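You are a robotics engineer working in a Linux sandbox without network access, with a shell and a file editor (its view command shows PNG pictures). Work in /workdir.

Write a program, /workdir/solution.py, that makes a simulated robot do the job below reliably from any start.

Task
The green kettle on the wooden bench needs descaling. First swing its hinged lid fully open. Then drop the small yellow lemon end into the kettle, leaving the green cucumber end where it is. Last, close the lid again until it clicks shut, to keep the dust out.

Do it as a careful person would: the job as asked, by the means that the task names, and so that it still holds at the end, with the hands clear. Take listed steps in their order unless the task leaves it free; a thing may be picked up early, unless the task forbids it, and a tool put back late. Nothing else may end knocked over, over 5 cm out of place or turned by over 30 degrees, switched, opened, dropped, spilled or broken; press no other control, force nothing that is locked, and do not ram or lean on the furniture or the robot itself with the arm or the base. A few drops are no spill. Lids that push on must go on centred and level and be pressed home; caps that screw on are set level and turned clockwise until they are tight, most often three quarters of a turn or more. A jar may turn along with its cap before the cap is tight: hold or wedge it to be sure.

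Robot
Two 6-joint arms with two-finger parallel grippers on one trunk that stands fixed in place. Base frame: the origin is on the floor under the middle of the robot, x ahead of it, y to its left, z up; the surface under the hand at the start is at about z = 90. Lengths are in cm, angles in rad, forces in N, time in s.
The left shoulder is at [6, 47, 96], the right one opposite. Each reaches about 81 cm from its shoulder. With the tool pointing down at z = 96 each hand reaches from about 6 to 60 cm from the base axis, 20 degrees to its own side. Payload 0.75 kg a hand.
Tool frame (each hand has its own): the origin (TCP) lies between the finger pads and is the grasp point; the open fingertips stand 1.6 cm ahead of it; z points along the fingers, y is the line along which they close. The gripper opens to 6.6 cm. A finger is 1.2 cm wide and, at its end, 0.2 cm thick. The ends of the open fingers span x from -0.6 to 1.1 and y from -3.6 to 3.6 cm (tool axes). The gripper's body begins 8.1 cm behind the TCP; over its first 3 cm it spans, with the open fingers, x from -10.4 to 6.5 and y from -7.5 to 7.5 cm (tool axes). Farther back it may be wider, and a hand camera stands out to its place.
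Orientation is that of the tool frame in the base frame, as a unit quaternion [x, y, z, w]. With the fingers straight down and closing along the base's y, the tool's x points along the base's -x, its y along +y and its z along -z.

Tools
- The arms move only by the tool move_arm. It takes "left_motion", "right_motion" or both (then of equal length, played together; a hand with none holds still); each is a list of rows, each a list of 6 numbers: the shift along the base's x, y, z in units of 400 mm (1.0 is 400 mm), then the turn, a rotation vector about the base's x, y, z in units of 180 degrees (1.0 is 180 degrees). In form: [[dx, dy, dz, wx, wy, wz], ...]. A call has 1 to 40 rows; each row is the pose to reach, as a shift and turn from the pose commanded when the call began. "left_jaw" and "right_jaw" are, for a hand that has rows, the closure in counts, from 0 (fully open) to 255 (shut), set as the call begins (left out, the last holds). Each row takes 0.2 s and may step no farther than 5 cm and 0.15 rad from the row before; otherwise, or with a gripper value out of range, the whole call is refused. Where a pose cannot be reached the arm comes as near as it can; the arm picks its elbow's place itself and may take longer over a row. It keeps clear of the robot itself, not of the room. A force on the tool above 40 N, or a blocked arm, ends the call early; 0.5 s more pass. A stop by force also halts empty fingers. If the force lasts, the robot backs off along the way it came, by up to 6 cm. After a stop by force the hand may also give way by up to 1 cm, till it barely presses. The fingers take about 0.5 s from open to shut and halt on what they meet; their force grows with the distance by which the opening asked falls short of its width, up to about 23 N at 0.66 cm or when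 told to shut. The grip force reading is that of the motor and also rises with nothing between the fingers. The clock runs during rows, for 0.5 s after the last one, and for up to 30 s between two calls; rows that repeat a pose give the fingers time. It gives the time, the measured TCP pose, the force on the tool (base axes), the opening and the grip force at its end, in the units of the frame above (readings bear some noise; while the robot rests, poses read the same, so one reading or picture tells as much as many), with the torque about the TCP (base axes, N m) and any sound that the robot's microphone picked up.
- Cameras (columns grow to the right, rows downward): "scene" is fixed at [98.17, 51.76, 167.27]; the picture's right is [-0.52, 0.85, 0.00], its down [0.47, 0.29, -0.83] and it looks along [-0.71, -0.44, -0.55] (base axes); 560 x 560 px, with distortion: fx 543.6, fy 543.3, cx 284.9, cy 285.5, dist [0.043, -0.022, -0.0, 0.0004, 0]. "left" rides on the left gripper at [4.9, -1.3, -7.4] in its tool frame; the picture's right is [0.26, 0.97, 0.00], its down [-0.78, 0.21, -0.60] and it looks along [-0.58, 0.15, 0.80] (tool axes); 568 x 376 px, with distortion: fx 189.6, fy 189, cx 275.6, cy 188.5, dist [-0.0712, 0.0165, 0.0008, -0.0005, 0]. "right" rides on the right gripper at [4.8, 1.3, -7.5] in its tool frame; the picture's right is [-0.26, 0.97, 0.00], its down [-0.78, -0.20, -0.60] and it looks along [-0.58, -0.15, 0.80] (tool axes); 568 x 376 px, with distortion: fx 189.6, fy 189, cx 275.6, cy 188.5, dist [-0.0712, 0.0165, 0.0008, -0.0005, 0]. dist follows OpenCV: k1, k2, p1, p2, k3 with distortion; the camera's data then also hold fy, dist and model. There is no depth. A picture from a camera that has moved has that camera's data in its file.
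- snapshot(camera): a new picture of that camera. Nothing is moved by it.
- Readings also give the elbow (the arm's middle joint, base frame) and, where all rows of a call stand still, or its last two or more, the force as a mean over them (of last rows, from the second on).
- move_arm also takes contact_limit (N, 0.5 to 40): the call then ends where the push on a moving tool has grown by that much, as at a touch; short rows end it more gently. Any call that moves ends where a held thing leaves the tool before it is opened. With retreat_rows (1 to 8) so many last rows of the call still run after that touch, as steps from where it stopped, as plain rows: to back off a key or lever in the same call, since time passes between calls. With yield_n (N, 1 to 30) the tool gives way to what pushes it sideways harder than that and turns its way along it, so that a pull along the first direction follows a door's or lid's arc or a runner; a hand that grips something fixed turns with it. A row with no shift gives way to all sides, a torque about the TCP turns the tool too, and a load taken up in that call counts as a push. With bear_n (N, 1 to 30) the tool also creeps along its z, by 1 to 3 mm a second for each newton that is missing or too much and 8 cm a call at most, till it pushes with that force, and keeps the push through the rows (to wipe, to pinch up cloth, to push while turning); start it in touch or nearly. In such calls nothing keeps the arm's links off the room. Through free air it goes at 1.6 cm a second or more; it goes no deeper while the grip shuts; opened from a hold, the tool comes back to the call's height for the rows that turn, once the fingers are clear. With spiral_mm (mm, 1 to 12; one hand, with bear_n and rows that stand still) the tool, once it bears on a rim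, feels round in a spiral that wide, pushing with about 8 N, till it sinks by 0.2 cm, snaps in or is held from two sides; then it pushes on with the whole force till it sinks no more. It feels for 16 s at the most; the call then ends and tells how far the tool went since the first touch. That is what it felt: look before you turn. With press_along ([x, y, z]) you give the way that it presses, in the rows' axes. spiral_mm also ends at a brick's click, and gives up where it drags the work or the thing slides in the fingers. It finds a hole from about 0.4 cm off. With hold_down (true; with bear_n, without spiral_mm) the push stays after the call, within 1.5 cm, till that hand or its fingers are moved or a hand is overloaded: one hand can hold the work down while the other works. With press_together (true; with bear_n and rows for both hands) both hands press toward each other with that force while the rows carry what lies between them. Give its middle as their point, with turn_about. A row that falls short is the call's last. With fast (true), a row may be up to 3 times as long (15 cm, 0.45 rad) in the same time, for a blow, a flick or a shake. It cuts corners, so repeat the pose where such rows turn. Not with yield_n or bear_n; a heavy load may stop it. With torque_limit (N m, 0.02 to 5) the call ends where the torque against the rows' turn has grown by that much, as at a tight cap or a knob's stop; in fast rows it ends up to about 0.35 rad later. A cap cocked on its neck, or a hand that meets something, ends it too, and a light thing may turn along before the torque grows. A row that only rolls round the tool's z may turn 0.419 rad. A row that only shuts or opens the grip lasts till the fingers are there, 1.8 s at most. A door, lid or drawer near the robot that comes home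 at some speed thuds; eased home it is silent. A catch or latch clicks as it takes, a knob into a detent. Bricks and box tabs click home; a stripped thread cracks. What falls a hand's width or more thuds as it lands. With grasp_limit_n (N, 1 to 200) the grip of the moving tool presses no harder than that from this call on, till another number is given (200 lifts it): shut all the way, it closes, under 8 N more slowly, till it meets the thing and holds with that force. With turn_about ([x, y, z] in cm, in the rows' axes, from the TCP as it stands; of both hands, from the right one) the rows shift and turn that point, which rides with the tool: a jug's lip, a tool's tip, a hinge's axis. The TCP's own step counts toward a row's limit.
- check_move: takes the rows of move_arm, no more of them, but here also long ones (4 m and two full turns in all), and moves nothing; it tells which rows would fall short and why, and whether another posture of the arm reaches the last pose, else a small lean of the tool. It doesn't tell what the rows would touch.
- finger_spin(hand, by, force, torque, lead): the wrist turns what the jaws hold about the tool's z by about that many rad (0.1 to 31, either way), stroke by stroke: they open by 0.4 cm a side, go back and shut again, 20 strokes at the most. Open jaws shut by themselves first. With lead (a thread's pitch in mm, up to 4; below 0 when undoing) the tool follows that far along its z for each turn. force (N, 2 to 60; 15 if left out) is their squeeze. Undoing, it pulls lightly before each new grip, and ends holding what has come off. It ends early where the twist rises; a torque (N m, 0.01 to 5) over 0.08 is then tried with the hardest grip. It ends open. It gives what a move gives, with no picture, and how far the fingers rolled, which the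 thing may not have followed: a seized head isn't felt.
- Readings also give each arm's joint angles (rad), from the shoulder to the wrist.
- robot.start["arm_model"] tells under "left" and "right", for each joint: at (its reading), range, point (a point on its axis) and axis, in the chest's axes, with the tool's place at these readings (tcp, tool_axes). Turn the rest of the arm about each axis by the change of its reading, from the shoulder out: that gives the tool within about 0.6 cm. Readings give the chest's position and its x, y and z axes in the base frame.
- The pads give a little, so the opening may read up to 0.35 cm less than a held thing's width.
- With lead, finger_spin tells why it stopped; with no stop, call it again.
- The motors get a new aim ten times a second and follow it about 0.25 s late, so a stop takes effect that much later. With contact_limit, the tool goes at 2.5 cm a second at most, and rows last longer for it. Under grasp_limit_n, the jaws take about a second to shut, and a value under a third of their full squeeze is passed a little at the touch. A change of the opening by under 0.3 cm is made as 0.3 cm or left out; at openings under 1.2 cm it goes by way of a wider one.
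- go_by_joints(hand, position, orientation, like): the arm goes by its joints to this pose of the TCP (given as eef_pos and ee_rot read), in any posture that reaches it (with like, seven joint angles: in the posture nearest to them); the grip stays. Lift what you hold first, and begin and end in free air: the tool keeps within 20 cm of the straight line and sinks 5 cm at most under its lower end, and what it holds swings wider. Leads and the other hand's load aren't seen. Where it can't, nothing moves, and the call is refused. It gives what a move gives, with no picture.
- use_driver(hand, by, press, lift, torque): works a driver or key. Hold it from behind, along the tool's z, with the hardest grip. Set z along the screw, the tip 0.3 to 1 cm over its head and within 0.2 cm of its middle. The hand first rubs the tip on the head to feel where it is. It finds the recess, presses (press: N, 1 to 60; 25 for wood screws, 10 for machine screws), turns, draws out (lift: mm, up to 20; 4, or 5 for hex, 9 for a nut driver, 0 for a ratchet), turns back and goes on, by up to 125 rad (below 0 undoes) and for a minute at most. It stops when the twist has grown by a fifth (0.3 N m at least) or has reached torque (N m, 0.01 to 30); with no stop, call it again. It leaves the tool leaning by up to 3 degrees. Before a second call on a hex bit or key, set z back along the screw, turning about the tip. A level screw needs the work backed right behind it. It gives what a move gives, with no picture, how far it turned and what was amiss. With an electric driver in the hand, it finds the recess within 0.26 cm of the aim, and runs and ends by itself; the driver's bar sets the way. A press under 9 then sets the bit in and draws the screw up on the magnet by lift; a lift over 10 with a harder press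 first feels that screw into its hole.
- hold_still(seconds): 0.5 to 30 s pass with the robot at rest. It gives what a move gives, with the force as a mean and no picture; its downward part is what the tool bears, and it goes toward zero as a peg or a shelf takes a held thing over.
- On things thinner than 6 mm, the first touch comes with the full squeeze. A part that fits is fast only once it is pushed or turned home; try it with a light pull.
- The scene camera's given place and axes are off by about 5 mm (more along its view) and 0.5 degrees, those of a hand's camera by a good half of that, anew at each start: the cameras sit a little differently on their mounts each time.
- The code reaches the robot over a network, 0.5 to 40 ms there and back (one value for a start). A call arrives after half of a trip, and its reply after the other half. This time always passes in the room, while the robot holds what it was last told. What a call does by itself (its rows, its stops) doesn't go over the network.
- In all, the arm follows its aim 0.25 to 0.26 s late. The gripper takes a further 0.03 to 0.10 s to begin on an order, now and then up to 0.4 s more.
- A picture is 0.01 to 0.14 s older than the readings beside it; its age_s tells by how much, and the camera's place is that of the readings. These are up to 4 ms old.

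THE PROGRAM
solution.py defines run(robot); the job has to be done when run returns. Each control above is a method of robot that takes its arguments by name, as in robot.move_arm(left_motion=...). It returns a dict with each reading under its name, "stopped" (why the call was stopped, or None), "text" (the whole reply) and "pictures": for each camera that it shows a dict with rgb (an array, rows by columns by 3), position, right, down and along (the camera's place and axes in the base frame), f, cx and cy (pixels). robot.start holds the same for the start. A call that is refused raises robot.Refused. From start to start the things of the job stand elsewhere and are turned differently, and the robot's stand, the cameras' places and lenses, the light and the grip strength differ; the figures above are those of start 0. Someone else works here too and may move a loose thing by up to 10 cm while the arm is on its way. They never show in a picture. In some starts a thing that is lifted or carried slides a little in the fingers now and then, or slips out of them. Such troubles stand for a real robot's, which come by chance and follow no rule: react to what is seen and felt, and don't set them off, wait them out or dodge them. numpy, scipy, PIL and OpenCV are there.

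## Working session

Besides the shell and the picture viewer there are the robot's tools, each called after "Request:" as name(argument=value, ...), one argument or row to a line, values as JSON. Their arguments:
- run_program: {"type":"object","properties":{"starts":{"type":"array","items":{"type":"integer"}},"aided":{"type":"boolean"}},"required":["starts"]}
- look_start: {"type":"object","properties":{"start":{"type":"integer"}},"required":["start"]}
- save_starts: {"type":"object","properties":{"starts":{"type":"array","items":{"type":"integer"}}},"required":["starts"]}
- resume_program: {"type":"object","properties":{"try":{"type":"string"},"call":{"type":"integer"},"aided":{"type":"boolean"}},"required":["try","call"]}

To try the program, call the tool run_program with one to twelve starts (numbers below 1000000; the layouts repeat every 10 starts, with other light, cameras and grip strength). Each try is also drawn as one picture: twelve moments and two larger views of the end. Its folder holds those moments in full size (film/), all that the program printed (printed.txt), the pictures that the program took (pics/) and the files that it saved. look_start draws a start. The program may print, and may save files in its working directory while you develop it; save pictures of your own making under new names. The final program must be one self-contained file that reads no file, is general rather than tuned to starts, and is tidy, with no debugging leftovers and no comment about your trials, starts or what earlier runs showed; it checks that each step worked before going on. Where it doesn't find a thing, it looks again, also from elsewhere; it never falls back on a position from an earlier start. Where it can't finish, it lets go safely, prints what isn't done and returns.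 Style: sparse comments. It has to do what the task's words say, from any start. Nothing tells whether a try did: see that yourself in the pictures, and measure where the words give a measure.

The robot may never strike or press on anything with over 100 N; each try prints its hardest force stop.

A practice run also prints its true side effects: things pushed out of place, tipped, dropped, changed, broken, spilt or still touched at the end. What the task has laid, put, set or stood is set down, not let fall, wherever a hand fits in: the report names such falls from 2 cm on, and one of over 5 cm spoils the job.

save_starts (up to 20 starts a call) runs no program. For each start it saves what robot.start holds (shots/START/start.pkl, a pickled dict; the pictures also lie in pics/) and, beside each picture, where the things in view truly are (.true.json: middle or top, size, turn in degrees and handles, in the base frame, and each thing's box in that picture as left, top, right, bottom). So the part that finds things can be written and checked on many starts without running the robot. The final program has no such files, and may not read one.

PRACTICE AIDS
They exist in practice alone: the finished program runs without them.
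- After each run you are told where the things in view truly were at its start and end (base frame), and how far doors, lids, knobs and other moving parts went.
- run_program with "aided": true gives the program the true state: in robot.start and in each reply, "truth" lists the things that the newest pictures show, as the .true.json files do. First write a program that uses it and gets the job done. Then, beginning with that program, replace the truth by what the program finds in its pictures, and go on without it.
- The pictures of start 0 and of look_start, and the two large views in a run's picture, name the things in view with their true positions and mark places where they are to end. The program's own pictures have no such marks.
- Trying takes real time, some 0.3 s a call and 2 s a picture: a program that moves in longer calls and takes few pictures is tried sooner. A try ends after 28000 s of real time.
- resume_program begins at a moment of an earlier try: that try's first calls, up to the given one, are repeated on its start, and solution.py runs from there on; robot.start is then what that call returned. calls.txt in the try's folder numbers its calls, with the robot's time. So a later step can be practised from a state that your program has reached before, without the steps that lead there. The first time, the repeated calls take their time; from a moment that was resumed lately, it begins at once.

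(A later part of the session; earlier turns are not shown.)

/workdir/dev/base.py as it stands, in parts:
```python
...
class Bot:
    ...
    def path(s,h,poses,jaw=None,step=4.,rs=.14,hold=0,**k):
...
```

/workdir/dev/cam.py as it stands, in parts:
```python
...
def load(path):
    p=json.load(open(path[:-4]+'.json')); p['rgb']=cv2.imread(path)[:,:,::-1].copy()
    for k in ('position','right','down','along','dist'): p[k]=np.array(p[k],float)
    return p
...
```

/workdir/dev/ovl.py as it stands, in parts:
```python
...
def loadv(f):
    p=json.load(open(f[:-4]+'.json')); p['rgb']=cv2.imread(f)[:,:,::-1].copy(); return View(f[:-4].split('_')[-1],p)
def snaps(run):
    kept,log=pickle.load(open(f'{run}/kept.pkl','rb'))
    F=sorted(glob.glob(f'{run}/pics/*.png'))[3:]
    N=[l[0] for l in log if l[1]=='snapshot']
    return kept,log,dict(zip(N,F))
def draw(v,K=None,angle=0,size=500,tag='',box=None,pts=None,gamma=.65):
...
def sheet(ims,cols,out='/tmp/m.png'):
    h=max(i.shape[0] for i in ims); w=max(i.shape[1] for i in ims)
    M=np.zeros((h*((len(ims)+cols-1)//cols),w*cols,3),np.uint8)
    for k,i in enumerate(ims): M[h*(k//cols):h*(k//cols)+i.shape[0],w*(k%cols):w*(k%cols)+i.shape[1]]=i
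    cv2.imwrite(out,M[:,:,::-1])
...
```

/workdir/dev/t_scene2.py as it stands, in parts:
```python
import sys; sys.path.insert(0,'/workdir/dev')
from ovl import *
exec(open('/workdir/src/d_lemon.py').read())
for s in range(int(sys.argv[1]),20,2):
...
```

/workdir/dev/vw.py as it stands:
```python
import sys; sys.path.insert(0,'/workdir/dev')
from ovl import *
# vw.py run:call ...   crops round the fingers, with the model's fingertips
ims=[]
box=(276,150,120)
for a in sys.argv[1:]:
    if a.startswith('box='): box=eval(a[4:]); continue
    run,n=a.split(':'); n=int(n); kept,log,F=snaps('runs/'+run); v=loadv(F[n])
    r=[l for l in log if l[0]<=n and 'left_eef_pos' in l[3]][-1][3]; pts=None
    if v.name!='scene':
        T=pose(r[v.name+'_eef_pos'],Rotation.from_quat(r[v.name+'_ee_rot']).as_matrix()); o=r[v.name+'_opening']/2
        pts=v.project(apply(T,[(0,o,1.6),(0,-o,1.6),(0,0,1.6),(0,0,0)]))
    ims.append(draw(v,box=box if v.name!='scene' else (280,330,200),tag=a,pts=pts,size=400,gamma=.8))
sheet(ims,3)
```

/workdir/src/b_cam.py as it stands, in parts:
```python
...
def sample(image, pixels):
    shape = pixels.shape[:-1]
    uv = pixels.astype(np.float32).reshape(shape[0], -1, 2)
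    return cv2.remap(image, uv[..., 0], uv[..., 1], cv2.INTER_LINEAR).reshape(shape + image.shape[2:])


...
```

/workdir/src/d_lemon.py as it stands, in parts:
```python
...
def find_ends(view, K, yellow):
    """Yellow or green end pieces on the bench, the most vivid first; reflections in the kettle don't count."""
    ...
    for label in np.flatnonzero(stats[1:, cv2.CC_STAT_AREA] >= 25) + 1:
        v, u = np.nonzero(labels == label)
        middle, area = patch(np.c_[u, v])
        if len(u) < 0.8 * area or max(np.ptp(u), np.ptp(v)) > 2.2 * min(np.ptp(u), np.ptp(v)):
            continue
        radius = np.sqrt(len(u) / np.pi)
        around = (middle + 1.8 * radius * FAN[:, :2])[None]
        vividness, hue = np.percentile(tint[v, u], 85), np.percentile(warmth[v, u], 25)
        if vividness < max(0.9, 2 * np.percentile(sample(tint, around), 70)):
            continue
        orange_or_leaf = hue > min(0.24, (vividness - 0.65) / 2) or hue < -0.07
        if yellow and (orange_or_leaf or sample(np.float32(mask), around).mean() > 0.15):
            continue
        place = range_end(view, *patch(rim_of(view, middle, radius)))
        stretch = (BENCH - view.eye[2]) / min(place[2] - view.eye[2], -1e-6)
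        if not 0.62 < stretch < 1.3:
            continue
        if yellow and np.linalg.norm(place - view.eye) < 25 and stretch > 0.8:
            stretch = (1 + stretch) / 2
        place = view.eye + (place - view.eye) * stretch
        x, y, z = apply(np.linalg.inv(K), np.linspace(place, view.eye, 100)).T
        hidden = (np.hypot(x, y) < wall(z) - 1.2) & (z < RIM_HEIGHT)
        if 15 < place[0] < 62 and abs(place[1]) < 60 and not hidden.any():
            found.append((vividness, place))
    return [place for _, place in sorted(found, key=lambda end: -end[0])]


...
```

View /tmp/m.png

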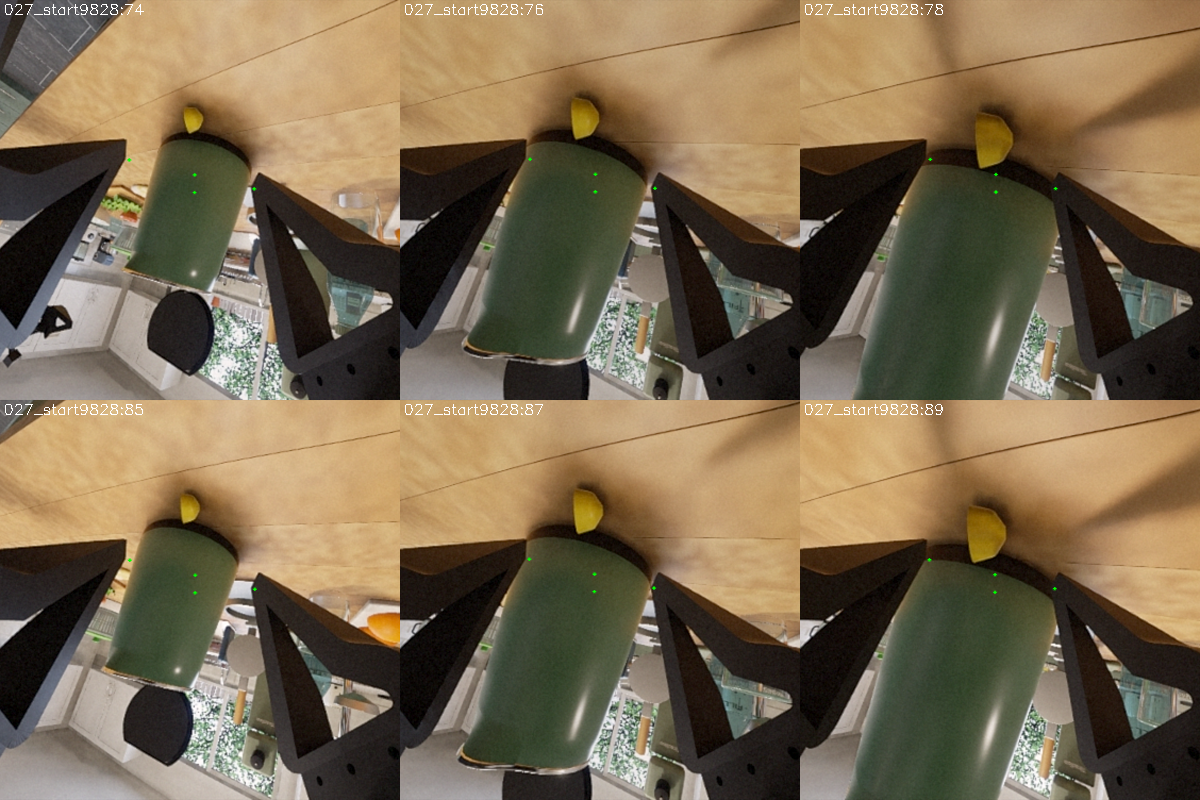

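```bash
cd /workdir; cat > dev/lemdbg.py <<'E'
import sys; sys.path.insert(0,'/workdir/dev')
from ovl import *
s=open('/workdir/src/d_lemon.py').read()
s=s.replace("        if vividness <","        print('   blob',middle,len(u),'viv %.2f around %.2f hue %.2f ring %.2f'%(vividness,np.percentile(sample(tint, around), 70),hue,sample(np.float32(mask), around).mean()))\n        if vividness <")
s=s.replace("        if not 0.62 < stretch","        print('      ',place,'stretch %.2f'%stretch,'eye',view.eye)\n        if not 0.62 < stretch")
exec(s)
for a in sys.argv[1:]:
    run,n=a.split(':'); n=int(n); kept,log,F=snaps('runs/'+run); v=loadv(F[n]); K=[k for k in kept if k[0]<=n][-1][2]
    print(a); print(find_ends(v,K,True))
E
python3 dev/lemdbg.py 027_start9828:52 027_start9828:54 027_start9828:56 027_start9828:67 027_start9828:74 027_start9828:76 027_start9828:78 027_start9828:87 027_start9828:89 027_start9828:100; cat runs/027_start9828/printed.txt | tail -5; cat src/b_cam.py; cat src/a_geo.py
```

```text
027_start9828:52
   blob [262.23  99.8 ] 424 viv 1.73 around 0.15 hue 0.10 ring 0.00
       [39.18 16.1  89.73] stretch 0.99 eye [ 28.04  26.11 110.37]
   blob [241.22 144.2 ] 31 viv 0.70 around 0.64 hue -0.10 ring 0.13
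   blob [475.08 212.45] 1439 viv 1.64 around 0.20 hue 0.47 ring 0.06
   blob [425.36 204.67] 505 viv 1.55 around 0.02 hue 0.55 ring 0.00
[array([39.03, 16.23, 90.  ])]
027_start9828:54
   blob [264.74 107.94] 803 viv 1.77 around 0.15 hue 0.11 ring 0.00
       [38.37 15.39 89.9 ] stretch 0.99 eye [ 29.35  23.57 102.99]
   blob [235.9  155.42] 39 viv 0.71 around 0.62 hue -0.10 ring 0.10
   blob [542.15 245.17] 1445 viv 1.67 around 0.01 hue 0.49 ring 0.00
[array([38.34, 15.42, 89.95])]
027_start9828:56
   blob [267.92 126.21] 1264 viv 1.71 around 0.14 hue 0.12 ring 0.00
       [38.13 14.99 89.93] stretch 0.99 eye [30.42 21.25 99.14]
   blob [561.13 271.69] 200 viv 1.22 around 0.00 hue 0.55 ring 0.00
   blob [438.29 271.84] 59 viv 1.13 around 0.38 hue 0.47 ring 0.00
   blob [455.18 283.68] 96 viv 1.16 around 0.07 hue 0.38 ring 0.00
   blob [565.59 296.92] 25 viv 0.87 around 0.49 hue 0.34 ring 0.09
[array([38.1 , 15.01, 89.97])]
027_start9828:67
   blob [116.87 235.65] 25 viv 0.81 around 1.05 hue -0.12 ring 0.01
[]
027_start9828:74
   blob [272.82 112.14] 380 viv 1.62 around 0.23 hue 0.20 ring 0.00
       [37.93  7.08 89.08] stretch 0.95 eye [ 23.69  22.74 107.49]
   blob [564.28 208.05] 52 viv 0.85 around 0.28 hue 0.64 ring 0.00
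[array([37.22,  7.86, 90.  ])]
027_start9828:76
   blob [264.07 111.29] 819 viv 1.57 around 0.26 hue 0.21 ring 0.00
       [36.95  6.79 89.91] stretch 0.99 eye [ 25.96  16.27 100.69]
   blob [561.75 252.43] 138 viv 1.06 around 0.19 hue 0.56 ring 0.00
   blob [559.7 273.4] 86 viv 1.17 around 0.30 hue 0.51 ring 0.02
[array([36.9 ,  6.83, 89.96])]
027_start9828:78
   blob [271.54 131.72] 1348 viv 1.42 around 0.27 hue 0.28 ring 0.00
[]
027_start9828:87
   blob [266.93 104.73] 951 viv 1.63 around 0.25 hue 0.20 ring 0.00
       [37.23  6.77 89.71] stretch 0.97 eye [ 26.65  15.45 100.52]
   blob [565.37 249.83] 27 viv 0.81 around 0.41 hue 0.67 ring 0.01
   blob [557.08 268.53] 237 viv 1.51 around 0.05 hue 0.50 ring 0.03
[array([37.09,  6.88, 89.86])]
027_start9828:89
   blob [264.74 125.83] 1463 viv 1.50 around 0.26 hue 0.29 ring 0.00
[]
027_start9828:100
   blob [265.41 129.63] 1420 viv 1.40 around 0.29 hue 0.28 ring 0.00
[]
Not done: put the lemon end in, close the lid (the lemon end did not get into the kettle)
# ---------------------------------------------------------------- pictures

# Outlines of the open fingers in the left hand's picture; the right hand's is its mirror image.
FINGERS = [[(0, 112), (60, 126), (128, 133), (216, 123), (221, 130), (218, 142), (178, 225), (135, 312),
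            (120, 320), (84, 376), (0, 376)],
           [(330, 162), (337, 154), (348, 166), (440, 205), (470, 212), (545, 240), (568, 270), (568, 376),
            (385, 376), (364, 335), (345, 240)]]
# Points on the inner and upper edges of the open fingers, each with the way off the finger, in the tool's frame.
FINGER_EDGES = np.array([(point, way) for side in (-1, 1) for tip, root, way in
                         [((-0.31, 3.34 * side, 0.8), (-2.21, 3.85 * side, -4.6), (0, -side, 0)),
                          ((1.06, 3.84 * side, 0.8), (1.71, 5.11 * side, -2.3), (1, 0, 0))]
                         for point in np.linspace(tip, root, 15)])


class View:
    def __init__(self, name, picture, shift=0.0):
        self.name, self.rgb = name, np.asarray(picture["rgb"])
        self.eye = np.array(picture["position"], float) + shift
        axes = np.array([picture["right"], picture["down"], picture["along"]], float).T
        self.pose = pose(self.eye, Rotation.from_matrix(axes).as_matrix())
        self.focal = np.array([picture["f"], picture.get("fy", picture["f"])])
        self.centre = np.array([picture["cx"], picture["cy"]])
        self.dist = np.array(picture.get("dist", np.zeros(5)), float)
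        hidden = np.zeros(self.rgb.shape[:2], np.uint8)
        if name != "scene":
            for outline in FINGERS:
                if name == "right":
                    outline = [(551 - u if 0 < u < 568 else 568 - u, v + 3) for u, v in outline]
                cv2.fillPoly(hidden, [np.array(outline, np.int32)], 1)
        self.free = 1 - cv2.dilate(hidden, np.ones((13, 13), np.uint8)).astype(np.float32)

    def project(self, points):
        c = (np.asarray(points, float) - self.eye) @ self.pose[:3, :3]
        depth = np.maximum(c[..., 2], 0.01)
        x, y = np.clip(c[..., 0] / depth, -3, 3), np.clip(c[..., 1] / depth, -3, 3)
        k1, k2, p1, p2, k3 = self.dist
        r = np.minimum(x * x + y * y, 4)
        g = 1 + r * (k1 + r * (k2 + r * k3))
        bent = [x * g + 2 * p1 * x * y + p2 * (r + 2 * x * x), y * g + p1 * (r + 2 * y * y) + 2 * p2 * x * y]
        return np.stack(bent, -1) * self.focal + self.centre

    def rays(self, pixels):
        flat = (np.asarray(pixels, float).reshape(-1, 1, 2) - self.centre) / self.focal
        flat = cv2.undistortPoints(flat, np.eye(3), self.dist).reshape(-1, 2)
        return unit(np.c_[flat, np.ones(len(flat))]) @ self.pose[:3, :3].T

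    def logs(self, blur):
        return np.log(cv2.GaussianBlur(self.rgb.astype(np.float32), (0, 0), blur) + 12)

    def gradients(self, blur):
        r, g, b = np.moveaxis(self.logs(blur), 2, 0)
        channels = np.dstack([(r + g + b) / 3, 2.5 * (g - r), 1.5 * (r - b)])
        return [cv2.Sobel(channels, -1, dx, 1 - dx, scale=1 / 8) * self.free[..., None] for dx in (1, 0)]

    def doubt(self, frame):
        """Covariance of the twist by which this camera's pose error displaces a frame."""
        if self.name == "scene":
            pivot, shift, angle = self.eye, 0.6, 0.01
        else:
            pivot, shift, angle = apply(self.pose, [0, 0, 9]), 1.0, 0.06
        lever = apply(np.linalg.inv(frame), pivot)
        modes = np.diag([shift] * 3 + [angle] * 3)
        modes[:3, 3:] = angle * np.cross(lever, np.eye(3)).T
        return modes @ modes.T


def sample(image, pixels):
    shape = pixels.shape[:-1]
    uv = pixels.astype(np.float32).reshape(shape[0], -1, 2)
    return cv2.remap(image, uv[..., 0], uv[..., 1], cv2.INTER_LINEAR).reshape(shape + image.shape[2:])


def mount_error(view, T):
    """How far a hand's camera is from its stated place, judged by the open fingers in its picture."""
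    shade = np.log(np.maximum(cv2.GaussianBlur(view.rgb[..., 0].astype(np.float32), (0, 0), 0.7), 70))
    tries = 0.08 * np.array(list(itertools.product(range(-10, 11), repeat=3)))
    points, off = FINGER_EDGES[:, 0] - tries[:, None], 0.07 * FINGER_EDGES[:, 1]
    outside, inside = (sample(shade, view.project(apply(T, side))) for side in (points + off, points - off))
    return tries[(np.tanh(1.5 * (outside - inside)).mean(1) - 0.1 * (tries ** 2).sum(1)).argmax()]


"""Open the kettle's lid, drop the lemon end in, and close the lid until it clicks.

Lengths are in cm and poses are 4x4 matrices. The arms' readings are off by several
degrees, so each hand measures what it is about to touch with its own camera.
"""
import contextlib
import itertools

import cv2
import numpy as np
from scipy.spatial.transform import Rotation

BENCH = 90.0
UP = np.array([0.0, 0.0, 1.0])


class Failed(Exception):
    pass


# ---------------------------------------------------------------- geometry

def pose(position=(0, 0, 0), rotation=np.eye(3)):
    T = np.eye(4)
    T[:3, :3], T[:3, 3] = rotation, position
    return T


def turn(vector):
    return Rotation.from_rotvec(vector).as_matrix()


def turn_between(A, B):
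    return Rotation.from_matrix(B[:3, :3] @ A[:3, :3].T).as_rotvec()


def apply(T, points):
    return np.asarray(points, float) @ T[:3, :3].T + T[:3, 3]


def shifted(T, by):
    return pose(by) @ T


def twist(d):
    return pose(d[:3], turn(d[3:6]))


def unit(v):
    return v / (np.linalg.norm(v, axis=-1, keepdims=True) + 1e-12)


def tool(position, heading, pitch, camera_up=False):
    """Tool pose with level jaws; heading and downward pitch of the fingers in degrees."""
    a, p = np.radians([heading, pitch])
    z = np.array([np.cos(p) * np.cos(a), np.cos(p) * np.sin(a), -np.sin(p)])
    y = np.array([-np.sin(a), np.cos(a), 0]) * (-1 if camera_up else 1)
    return pose(position, np.c_[np.cross(y, z), y, z])
```

```bash
cd /workdir; python3 dev/vw.py "box=(280,170,90)" 027_start9828:52 027_start9828:54 027_start9828:56 027_start9828:60 027_start9828:62 027_start9828:67; cat dev/lemstat3.py dev/lemgrip.py
```

```text
import pickle,numpy as np
np.set_printoptions(precision=2,suppress=True,linewidth=200)
R=pickle.load(open('/tmp/lem.pkl','rb')); T=np.array([r[3] for r in R]); X=np.array([r[4:] for r in R],float)
area,viv,v85,ar,ay,rg,rg50,st,d,x,y=X.T
old=(viv>=np.maximum(.88,2*ar))&(rg<=.24)&(st>.7)&(st<1.25)
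new=(v85>np.maximum(.9,2*ar))&(rg<=.24)&(rg>-.02)&(st>.7)&(st<1.3)&(ay<.1)
for m in old,new: print((m&T).sum(),T.sum(),(m&~T).sum())
for i in np.flatnonzero(new&~T): print('FP',*R[i][:3],X[i])
for i in np.flatnonzero(~new&T): print('miss',*R[i][:3],X[i])
import sys,re; sys.path.insert(0,'/workdir/dev')
from ovl import *
exec(open('/workdir/src/d_lemon.py').read())
PAD=np.array([.45,0,1.2]); ims=[]
for run in sys.argv[1:]:
    kept,log,F=snaps(run); L=open(run+'/trace.txt').read().split('\n')
    E=[np.array(re.findall(r'-?\d+\.\d*',l),float) for l in L if l.startswith('  * mount')]
    for i,l in enumerate(L):
        if not l.startswith('  * grasp'): continue
        n=int(re.match(r'#(\d+)',L[i+1])[1]); 
        ns=[m for m in F if m<=n][-4:]; out=[]
        r=[x for x in log if x[0]<=n and 'left_eef_pos' in x[3]][-1][3]; name=F[n][:-4].split('_')[-1]
        G=pose(r[name+'_eef_pos'],Rotation.from_quat(r[name+'_ee_rot']).as_matrix()); fw=unit(G[:3,2]*[1,1,0]); B=np.array([fw,np.cross(UP,fw),UP])
        for m in ns:
            v=loadv(F[m]); r=[x for x in log if x[0]<=m and 'left_eef_pos' in x[3]][-1][3]
            T=pose(r[name+'_eef_pos'],Rotation.from_quat(r[name+'_ee_rot']).as_matrix())
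            v.eye=v.eye+T[:3,:3]@E[name=='right']; v.pose[:3,3]=v.eye
            r_,g,b=np.moveaxis(v.logs(0.6),2,0); mask=((r_-g>-.12)&(2*g-b-r_>.65)).astype(np.uint8)
            _,lab,st,cen=cv2.connectedComponentsWithStats(mask,connectivity=4); u0=v.project(apply(G,PAD))
            k=min([k for k in range(1,len(st)) if st[k,4]>60],key=lambda k:np.linalg.norm(cen[k]-u0))
            vv,uu=np.nonzero(lab==k); mid,area=patch(np.c_[uu,vv]); p=range_end(v,*patch(rim_of(v,mid,np.sqrt(len(uu)/np.pi))))
            out.append(B@(apply(G,PAD)-p))
        ims.append(draw(v,box=(*mid,50),pts=np.vstack([v.project(p+END_SHAPE),v.project(apply(T,[(x,s*r[name+'_opening']/2,z) for s in (-1,1) for x,z in ((0,1.6),(.9,1.6),(.45,1.2))]))]),size=300,tag=run[9:]))
        print(run[9:],n,'pad - lemon (fwd, left, up) by view:',*out,l.split()[-1],'pitch',round(np.degrees(np.arcsin(-G[2,2]))))
sheet(ims,5)
```

View /tmp/m.png

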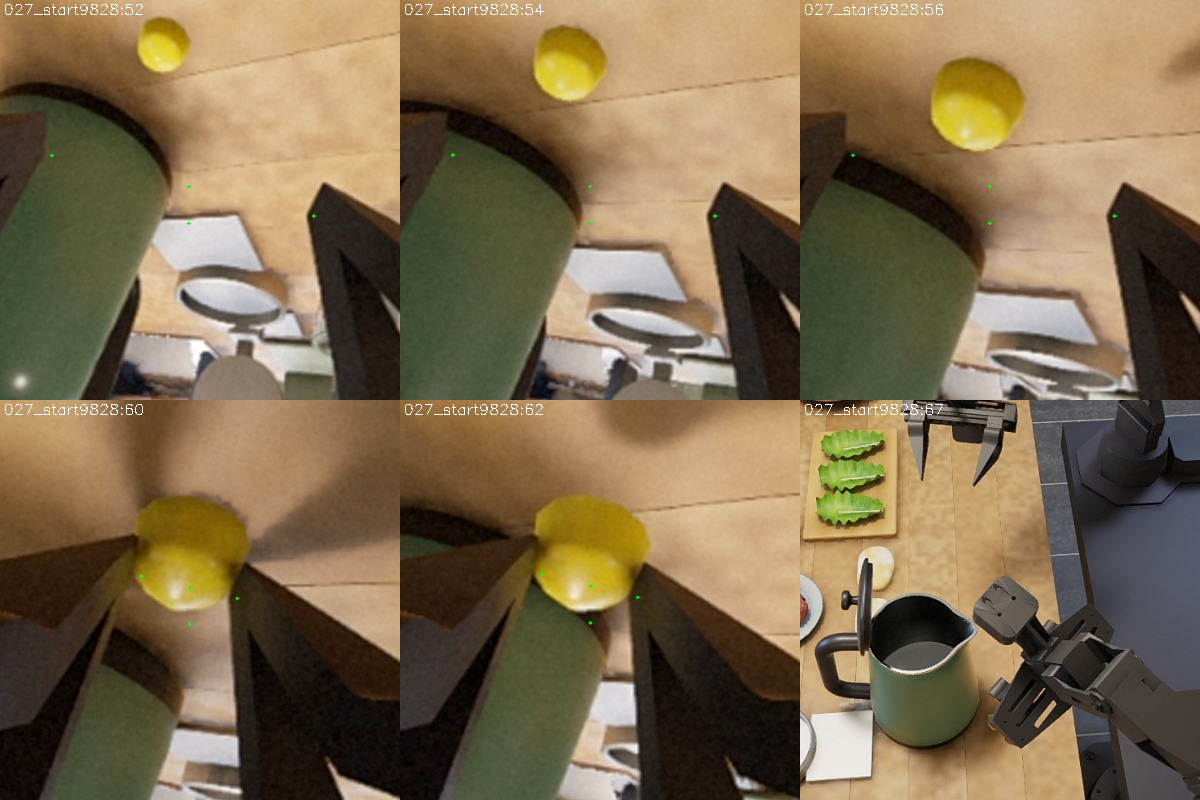

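```bash
cd /workdir; cat dev/lemstat.py; ls -la /tmp/lem.pkl; ls runs | wc -l; ls shots | wc -l; cat src/y_fault.py src/z_debug.py src/build.sh
```

```text
import sys; sys.path.insert(0,'/workdir/dev')
from ovl import *
exec(open('/workdir/src/d_lemon.py').read())
rows=[]
for run in sorted(glob.glob('runs/01[89]*')+glob.glob('runs/02*')):
    kept,log,F=snaps(run); lem=None
    for n,k,a,rep in log:
        for t in rep.get('truth') or []:
            if t['name']=='lemon end': lem=np.array(t['centre'])
        if k!='snapshot' or lem is None: continue
        view=loadv(F[n]); Ks=[x for x in kept if x[0]<=n] or kept[:1]; K=Ks[-1][2]
        r, g, b = np.moveaxis(view.logs(0.6), 2, 0); tint = 2 * g - b - r
        mask = (r - g > -0.12) & (tint > 0.65)
        _, labels, stats, _ = cv2.connectedComponentsWithStats(mask.astype(np.uint8), connectivity=4)
        for label in np.flatnonzero(stats[1:, cv2.CC_STAT_AREA] >= 25) + 1:
            v, u = np.nonzero(labels == label); middle, area = patch(np.c_[u, v]); radius=np.sqrt(len(u) / np.pi)
            if len(u) < 0.8 * area or max(np.ptp(u), np.ptp(v)) > 2.2 * min(np.ptp(u), np.ptp(v)): continue
            ringpx=(middle + 1.8 * radius * FAN[:, :2])[None]
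            around = np.percentile(sample(tint, ringpx), 70); aroundy=sample(mask.astype(np.float32),ringpx).mean()
            place = range_end(view, *patch(rim_of(view, middle, radius)))
            stretch = (BENCH - view.eye[2]) / min(place[2] - view.eye[2], -1e-6)
            if not 0.6 < stretch < 1.45: continue
            place = view.eye + (place - view.eye) * stretch
            x, y, z = apply(np.linalg.inv(K), np.linspace(place, view.eye, 100)).T
            if ((np.hypot(x, y) < wall(z) - 1.2) & (z < RIM_HEIGHT)).any() or not (15 < place[0] < 66 and abs(place[1]) < 60): continue
            d=np.linalg.norm(place-view.eye); true=lem[2]<91.5 and np.linalg.norm((place-lem)[:2])<1.5+.1*d
            rows.append((run[5:],n,view.name,true,len(u),np.median(tint[v,u]),np.percentile(tint[v,u],85),around,aroundy,*np.percentile((r-g)[v,u],[25,50]),stretch,d,*place[:2]))
pickle.dump(rows,open('/tmp/lem.pkl','wb'))
-rw-r--r-- 1 agent agent 198525 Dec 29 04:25 /tmp/lem.pkl
75
20


# ======== dev only: injected faults ========
import random as _rnd
_armed = [None]
_plan = {}
_dbg0 = dbg
def dbg(*a):
    _dbg0(*a)
    if a[0] == 'in hand' and 'slip' in _plan: _armed[0] = _plan.pop('slip')
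    if a[0] == 'swing' and a[1] == 40 and 'knob' in _plan: _armed[0] = _plan.pop('knob')
_get0 = _Spy.__getattr__
def _get(s, k):
    g = _get0(s, k)
    if k != 'move_arm': return g
    def h(**a):
        if _armed[0] is None: return g(**a)
        if _armed[0] > 1:
            _armed[0] -= 1; return g(**a)
        f, _armed[0] = _armed[0], None
        n = 'left' if 'left_motion' in a else 'right'
        rows = a[n + '_motion']; a[n + '_motion'] = rows[:max(1, int(f * (len(rows) - 2)))]
        g(**a)
        g(**{n + '_motion': [[0] * 6] * 3, n + '_jaw': 60})
        r = dict(g(**{n + '_motion': [[0] * 6] * 6, n + '_jaw': 255}))
        _dbg0('INJECTED slip', round(f, 2))
        r['stopped'] = 'the held thing left the tool'
        return r
    return h
_Spy.__getattr__ = _get
_run1 = run
def run(robot):
    R = _rnd.Random(str(robot.start['pictures']['scene']['position']))
    _plan['slip'] = R.choice([0.3, 0.5, 0.7, 1.0, 1.0, 1.3, 1.5])
    if R.random() < 0.5: _plan['knob'] = R.uniform(0.3, 1)
    _dbg0('plan', {k: v for k, v in _plan.items() if k != 'R'})
    _run1(robot)


def _wrap(name, after):
    f = getattr(Job, name)
    def g(self, *a, **k):
        r = f(self, *a, **k); after(self); return r
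    setattr(Job, name, g)
def _off():
    a = _plan['R'].uniform(0, 6.28); return _plan['R'].uniform(6, 10) * np.array([np.cos(a), np.sin(a), 0])
def _mk(self):
    if _plan.pop('mk', 0):
        d = _off(); self.kettle = {k: shifted(v, d) for k, v in self.kettle.items()}; _dbg0('INJECTED kettle', d)
def _ml(self):
    if _plan.pop('ml', 0):
        d = _off(); self.lemon = self.lemon + d; _dbg0('INJECTED lemon', d)
_wrap('find_kettle', _mk); _wrap('find_lemon', _ml)
_run2 = run
def run(robot):
    _plan.update(mk=1, ml=1, R=_rnd.Random(str(robot.start['pictures']['scene']['position']) + 'x'))
    _run2(robot)


# ======== debug layer ========
import pickle as _pk, re as _re
np.set_printoptions(precision=2, suppress=True, linewidth=200)
_run = run
_kept = []
_R = None
VERBOSE = True
_out = []
def say(*a): _out.append(' '.join(str(x) for x in a))
def dbg(*a): say('  *', *a)
def keep(v, K, angle): _kept.append((_R.n, v.name, K, angle))
def _show(T):
    out = []
    for t in T or []:
        if t['name'] == 'kettle lid': out.append(f"lid {t.get('now')}")
        if t['name'] in ('kettle', 'lemon end'): out.append(f"{t['name'][:3]} {t['centre']} {t.get('yaw')}")
    return '; '.join(out)
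def truth():
    if _R.aided: _R.snapshot(camera='scene')
class _Spy:
    def __init__(s, r): s.r = r; s.start = r.start; s.n = 0; s.aided = 'truth' in r.start; s.log = []
    def __getattr__(s, k):
        f = getattr(s.r, k)
        if k == 'Refused': return f
        def g(**a):
            s.n += 1
            r = f(**a)
            s.log.append((s.n, k, a, {x: y for x, y in r.items() if x != 'pictures'}))
            extra = [l for l in r['text'].split('\n') if l and not l.startswith(('left', 'right', 'chest', 't:', 'taken', 'stopped', 'truth', 'stops so'))]
            if k == 'snapshot':
                say(f"#{s.n} snap {a['camera']}", _show(r.get('truth')), *[l for l in extra if 'heard' in l])
            elif k != 'check_move':
                h = a.get('hand') or ('left' if 'left_motion' in a else 'right')
                if VERBOSE or r['stopped'] or extra:
                    say(f"#{s.n} {k[:4]} {h[0]}", np.array(r[h + '_eef_pos']), 'F', np.array(r[h + '_force']).round(0), 'op', r[h + '_opening'], r['stopped'] or '', extra or '')
            return r
        return g
def run(robot):
    global _R
    _R = _Spy(robot)
    try:
        _run(_R)
    finally:
        _pk.dump((_kept, _R.log), open('kept.pkl', 'wb'))
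        open('trace.txt', 'w').write('\n'.join(_out) + '\n')
cd /workdir/src; cat a_geo.py b_cam.py c_kettle.py d_lemon.py e_arm.py f_job.py z_debug.py > ../solution.py
```

```bash
cd /workdir; cat > dev/lemstat4.py <<'E'
import sys; sys.path.insert(0,'/workdir/dev')
from ovl import *
s=open('/workdir/src/d_lemon.py').read()
s=s.replace("hue > min(0.24, (vividness - 0.65) / 2)","hue > 0.6").replace("found.append((vividness, place))","found.append((vividness, place)); OUT.append((middle,radius,vividness,hue,np.median(sample(warmth,around)),stretch,place))")
exec(s)
rows=[]
for run in sorted(glob.glob('runs/02[2-9]*')):
    kept,log,F=snaps(run)
    for n,f in F.items():
        v=loadv(f); Ks=[x for x in kept if x[0]<=n] or kept[:1]; OUT=[]
        find_ends(v,Ks[-1][2],True)
        for o in OUT: rows.append((run[5:],n,v.name,*o,draw(v,box=(*o[0],3*o[1]),size=100,gamma=1,tag='%.2f %.1f'%(o[3],o[2]))))
pickle.dump(rows,open('/tmp/lem4.pkl','wb'))
E
time python3 dev/lemstat4.py; python3 - <<'E'
import sys; sys.path.insert(0,'/workdir/dev')
from ovl import *
R=pickle.load(open('/tmp/lem4.pkl','rb')); print(len(R))
S=sorted([r for r in R if r[6]>min(.2,(r[5]-.65)/2)],key=lambda r:r[6]); print(len(S))
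S=S[::max(1,len(S)//110)]
sheet([r[-1] for r in S],12)
E
```

```text
Traceback (most recent call last):
  File "/workdir/dev/lemstat4.py", line 8, in <module>
    kept,log,F=snaps(run)
               ~~~~~^^^^^
  File "/workdir/dev/ovl.py", line 7, in snaps
    kept,log=pickle.load(open(f'{run}/kept.pkl','rb'))
                         ~~~~^^^^^^^^^^^^^^^^^^^^^^^^
FileNotFoundError: [Errno 2] No such file or directory: 'runs/025_start23/kept.pkl'

real	0m11.511s
user	0m10.621s
sys	0m1.112s
Traceback (most recent call last):
  File "<stdin>", line 3, in <module>
FileNotFoundError: [Errno 2] No such file or directory: '/tmp/lem4.pkl'
```

View /tmp/m.png

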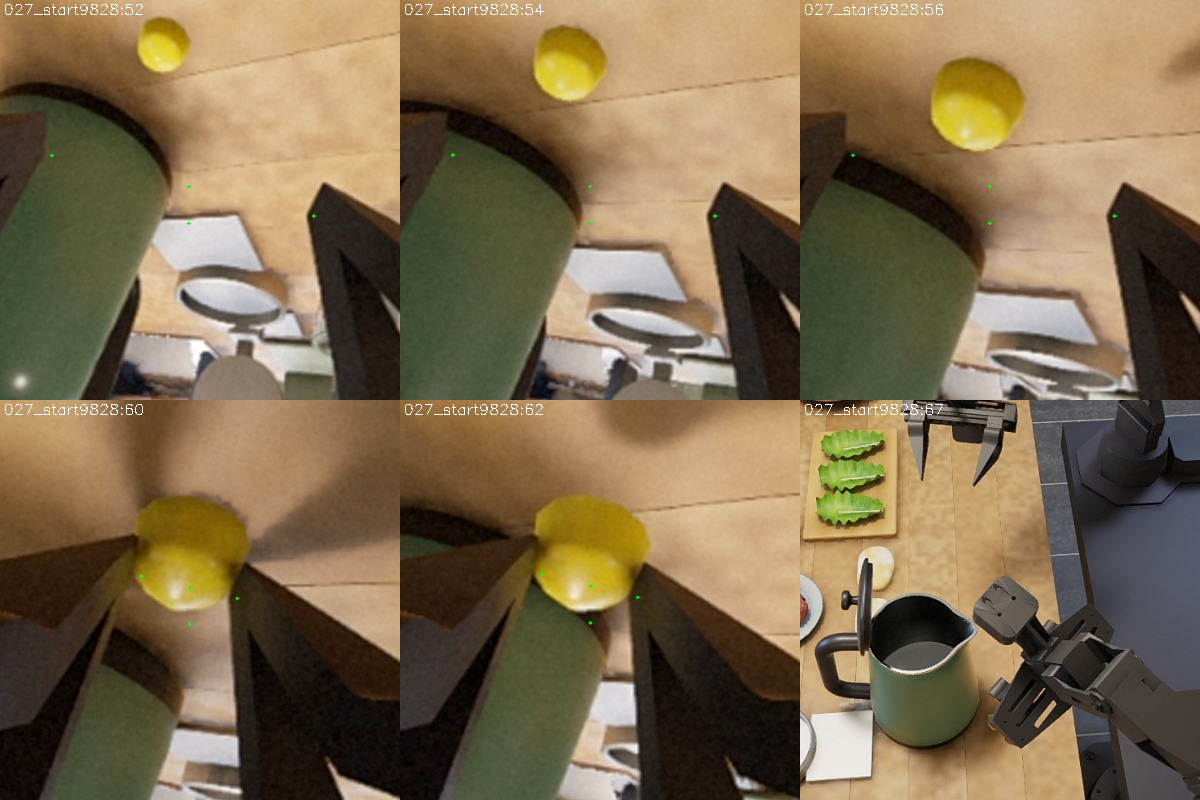

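```bash
cd /workdir; sed -i "s#for run in sorted(glob.glob('runs/02\[2-9\]\*')):#for run in sorted(os.path.dirname(p) for p in glob.glob('runs/02*/kept.pkl')+glob.glob('runs/01[89]*/kept.pkl')):#" dev/lemstat4.py; time python3 dev/lemstat4.py; python3 - <<'E'
import sys; sys.path.insert(0,'/workdir/dev')
from ovl import *
R=pickle.load(open('/tmp/lem4.pkl','rb')); print(len(R))
S=sorted([r for r in R if r[6]>min(.2,(r[5]-.65)/2)],key=lambda r:r[6]); print(len(S))
S=S[::max(1,len(S)//100)]
sheet([r[-1] for r in S],12)
E
```

```text
Traceback (most recent call last):
  File "/workdir/dev/lemstat4.py", line 11, in <module>
    find_ends(v,Ks[-1][2],True)
                ~~^^^^
IndexError: list index out of range

real	0m34.998s
user	0m31.890s
sys	0m3.230s
Traceback (most recent call last):
  File "<stdin>", line 3, in <module>
FileNotFoundError: [Errno 2] No such file or directory: '/tmp/lem4.pkl'
```

View /tmp/m.png

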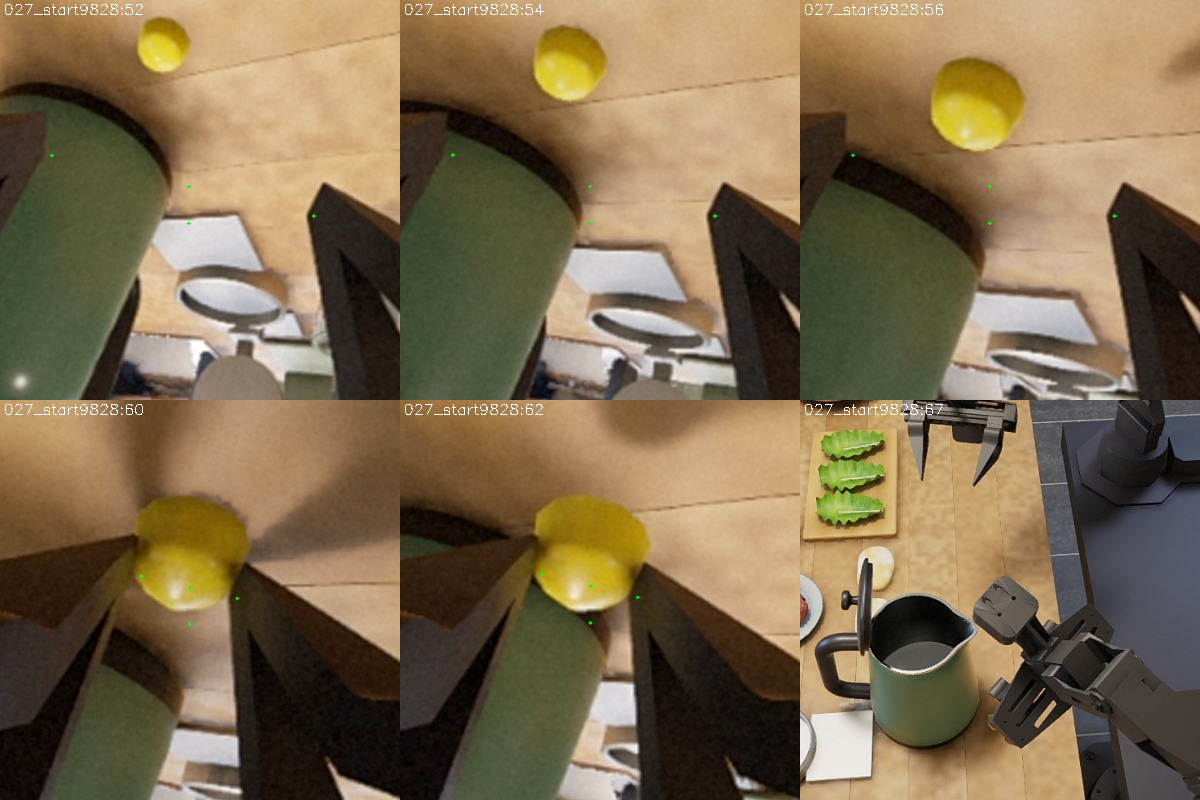

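```bash
cd /workdir; sed -i 's#    for n,f in F.items():#    for n,f in (F.items() if kept else []):#' dev/lemstat4.py; time python3 dev/lemstat4.py; python3 - <<'E'
import sys; sys.path.insert(0,'/workdir/dev')
from ovl import *
R=pickle.load(open('/tmp/lem4.pkl','rb')); print(len(R))
S=sorted([r for r in R if r[6]>min(.2,(r[5]-.65)/2)],key=lambda r:r[6]); print(len(S))
S=S[::max(1,len(S)//100)]
sheet([r[-1] for r in S],12)
E
```

```text
1097
134
real	0m42.740s
user	0m39.245s
sys	0m4.716s
```

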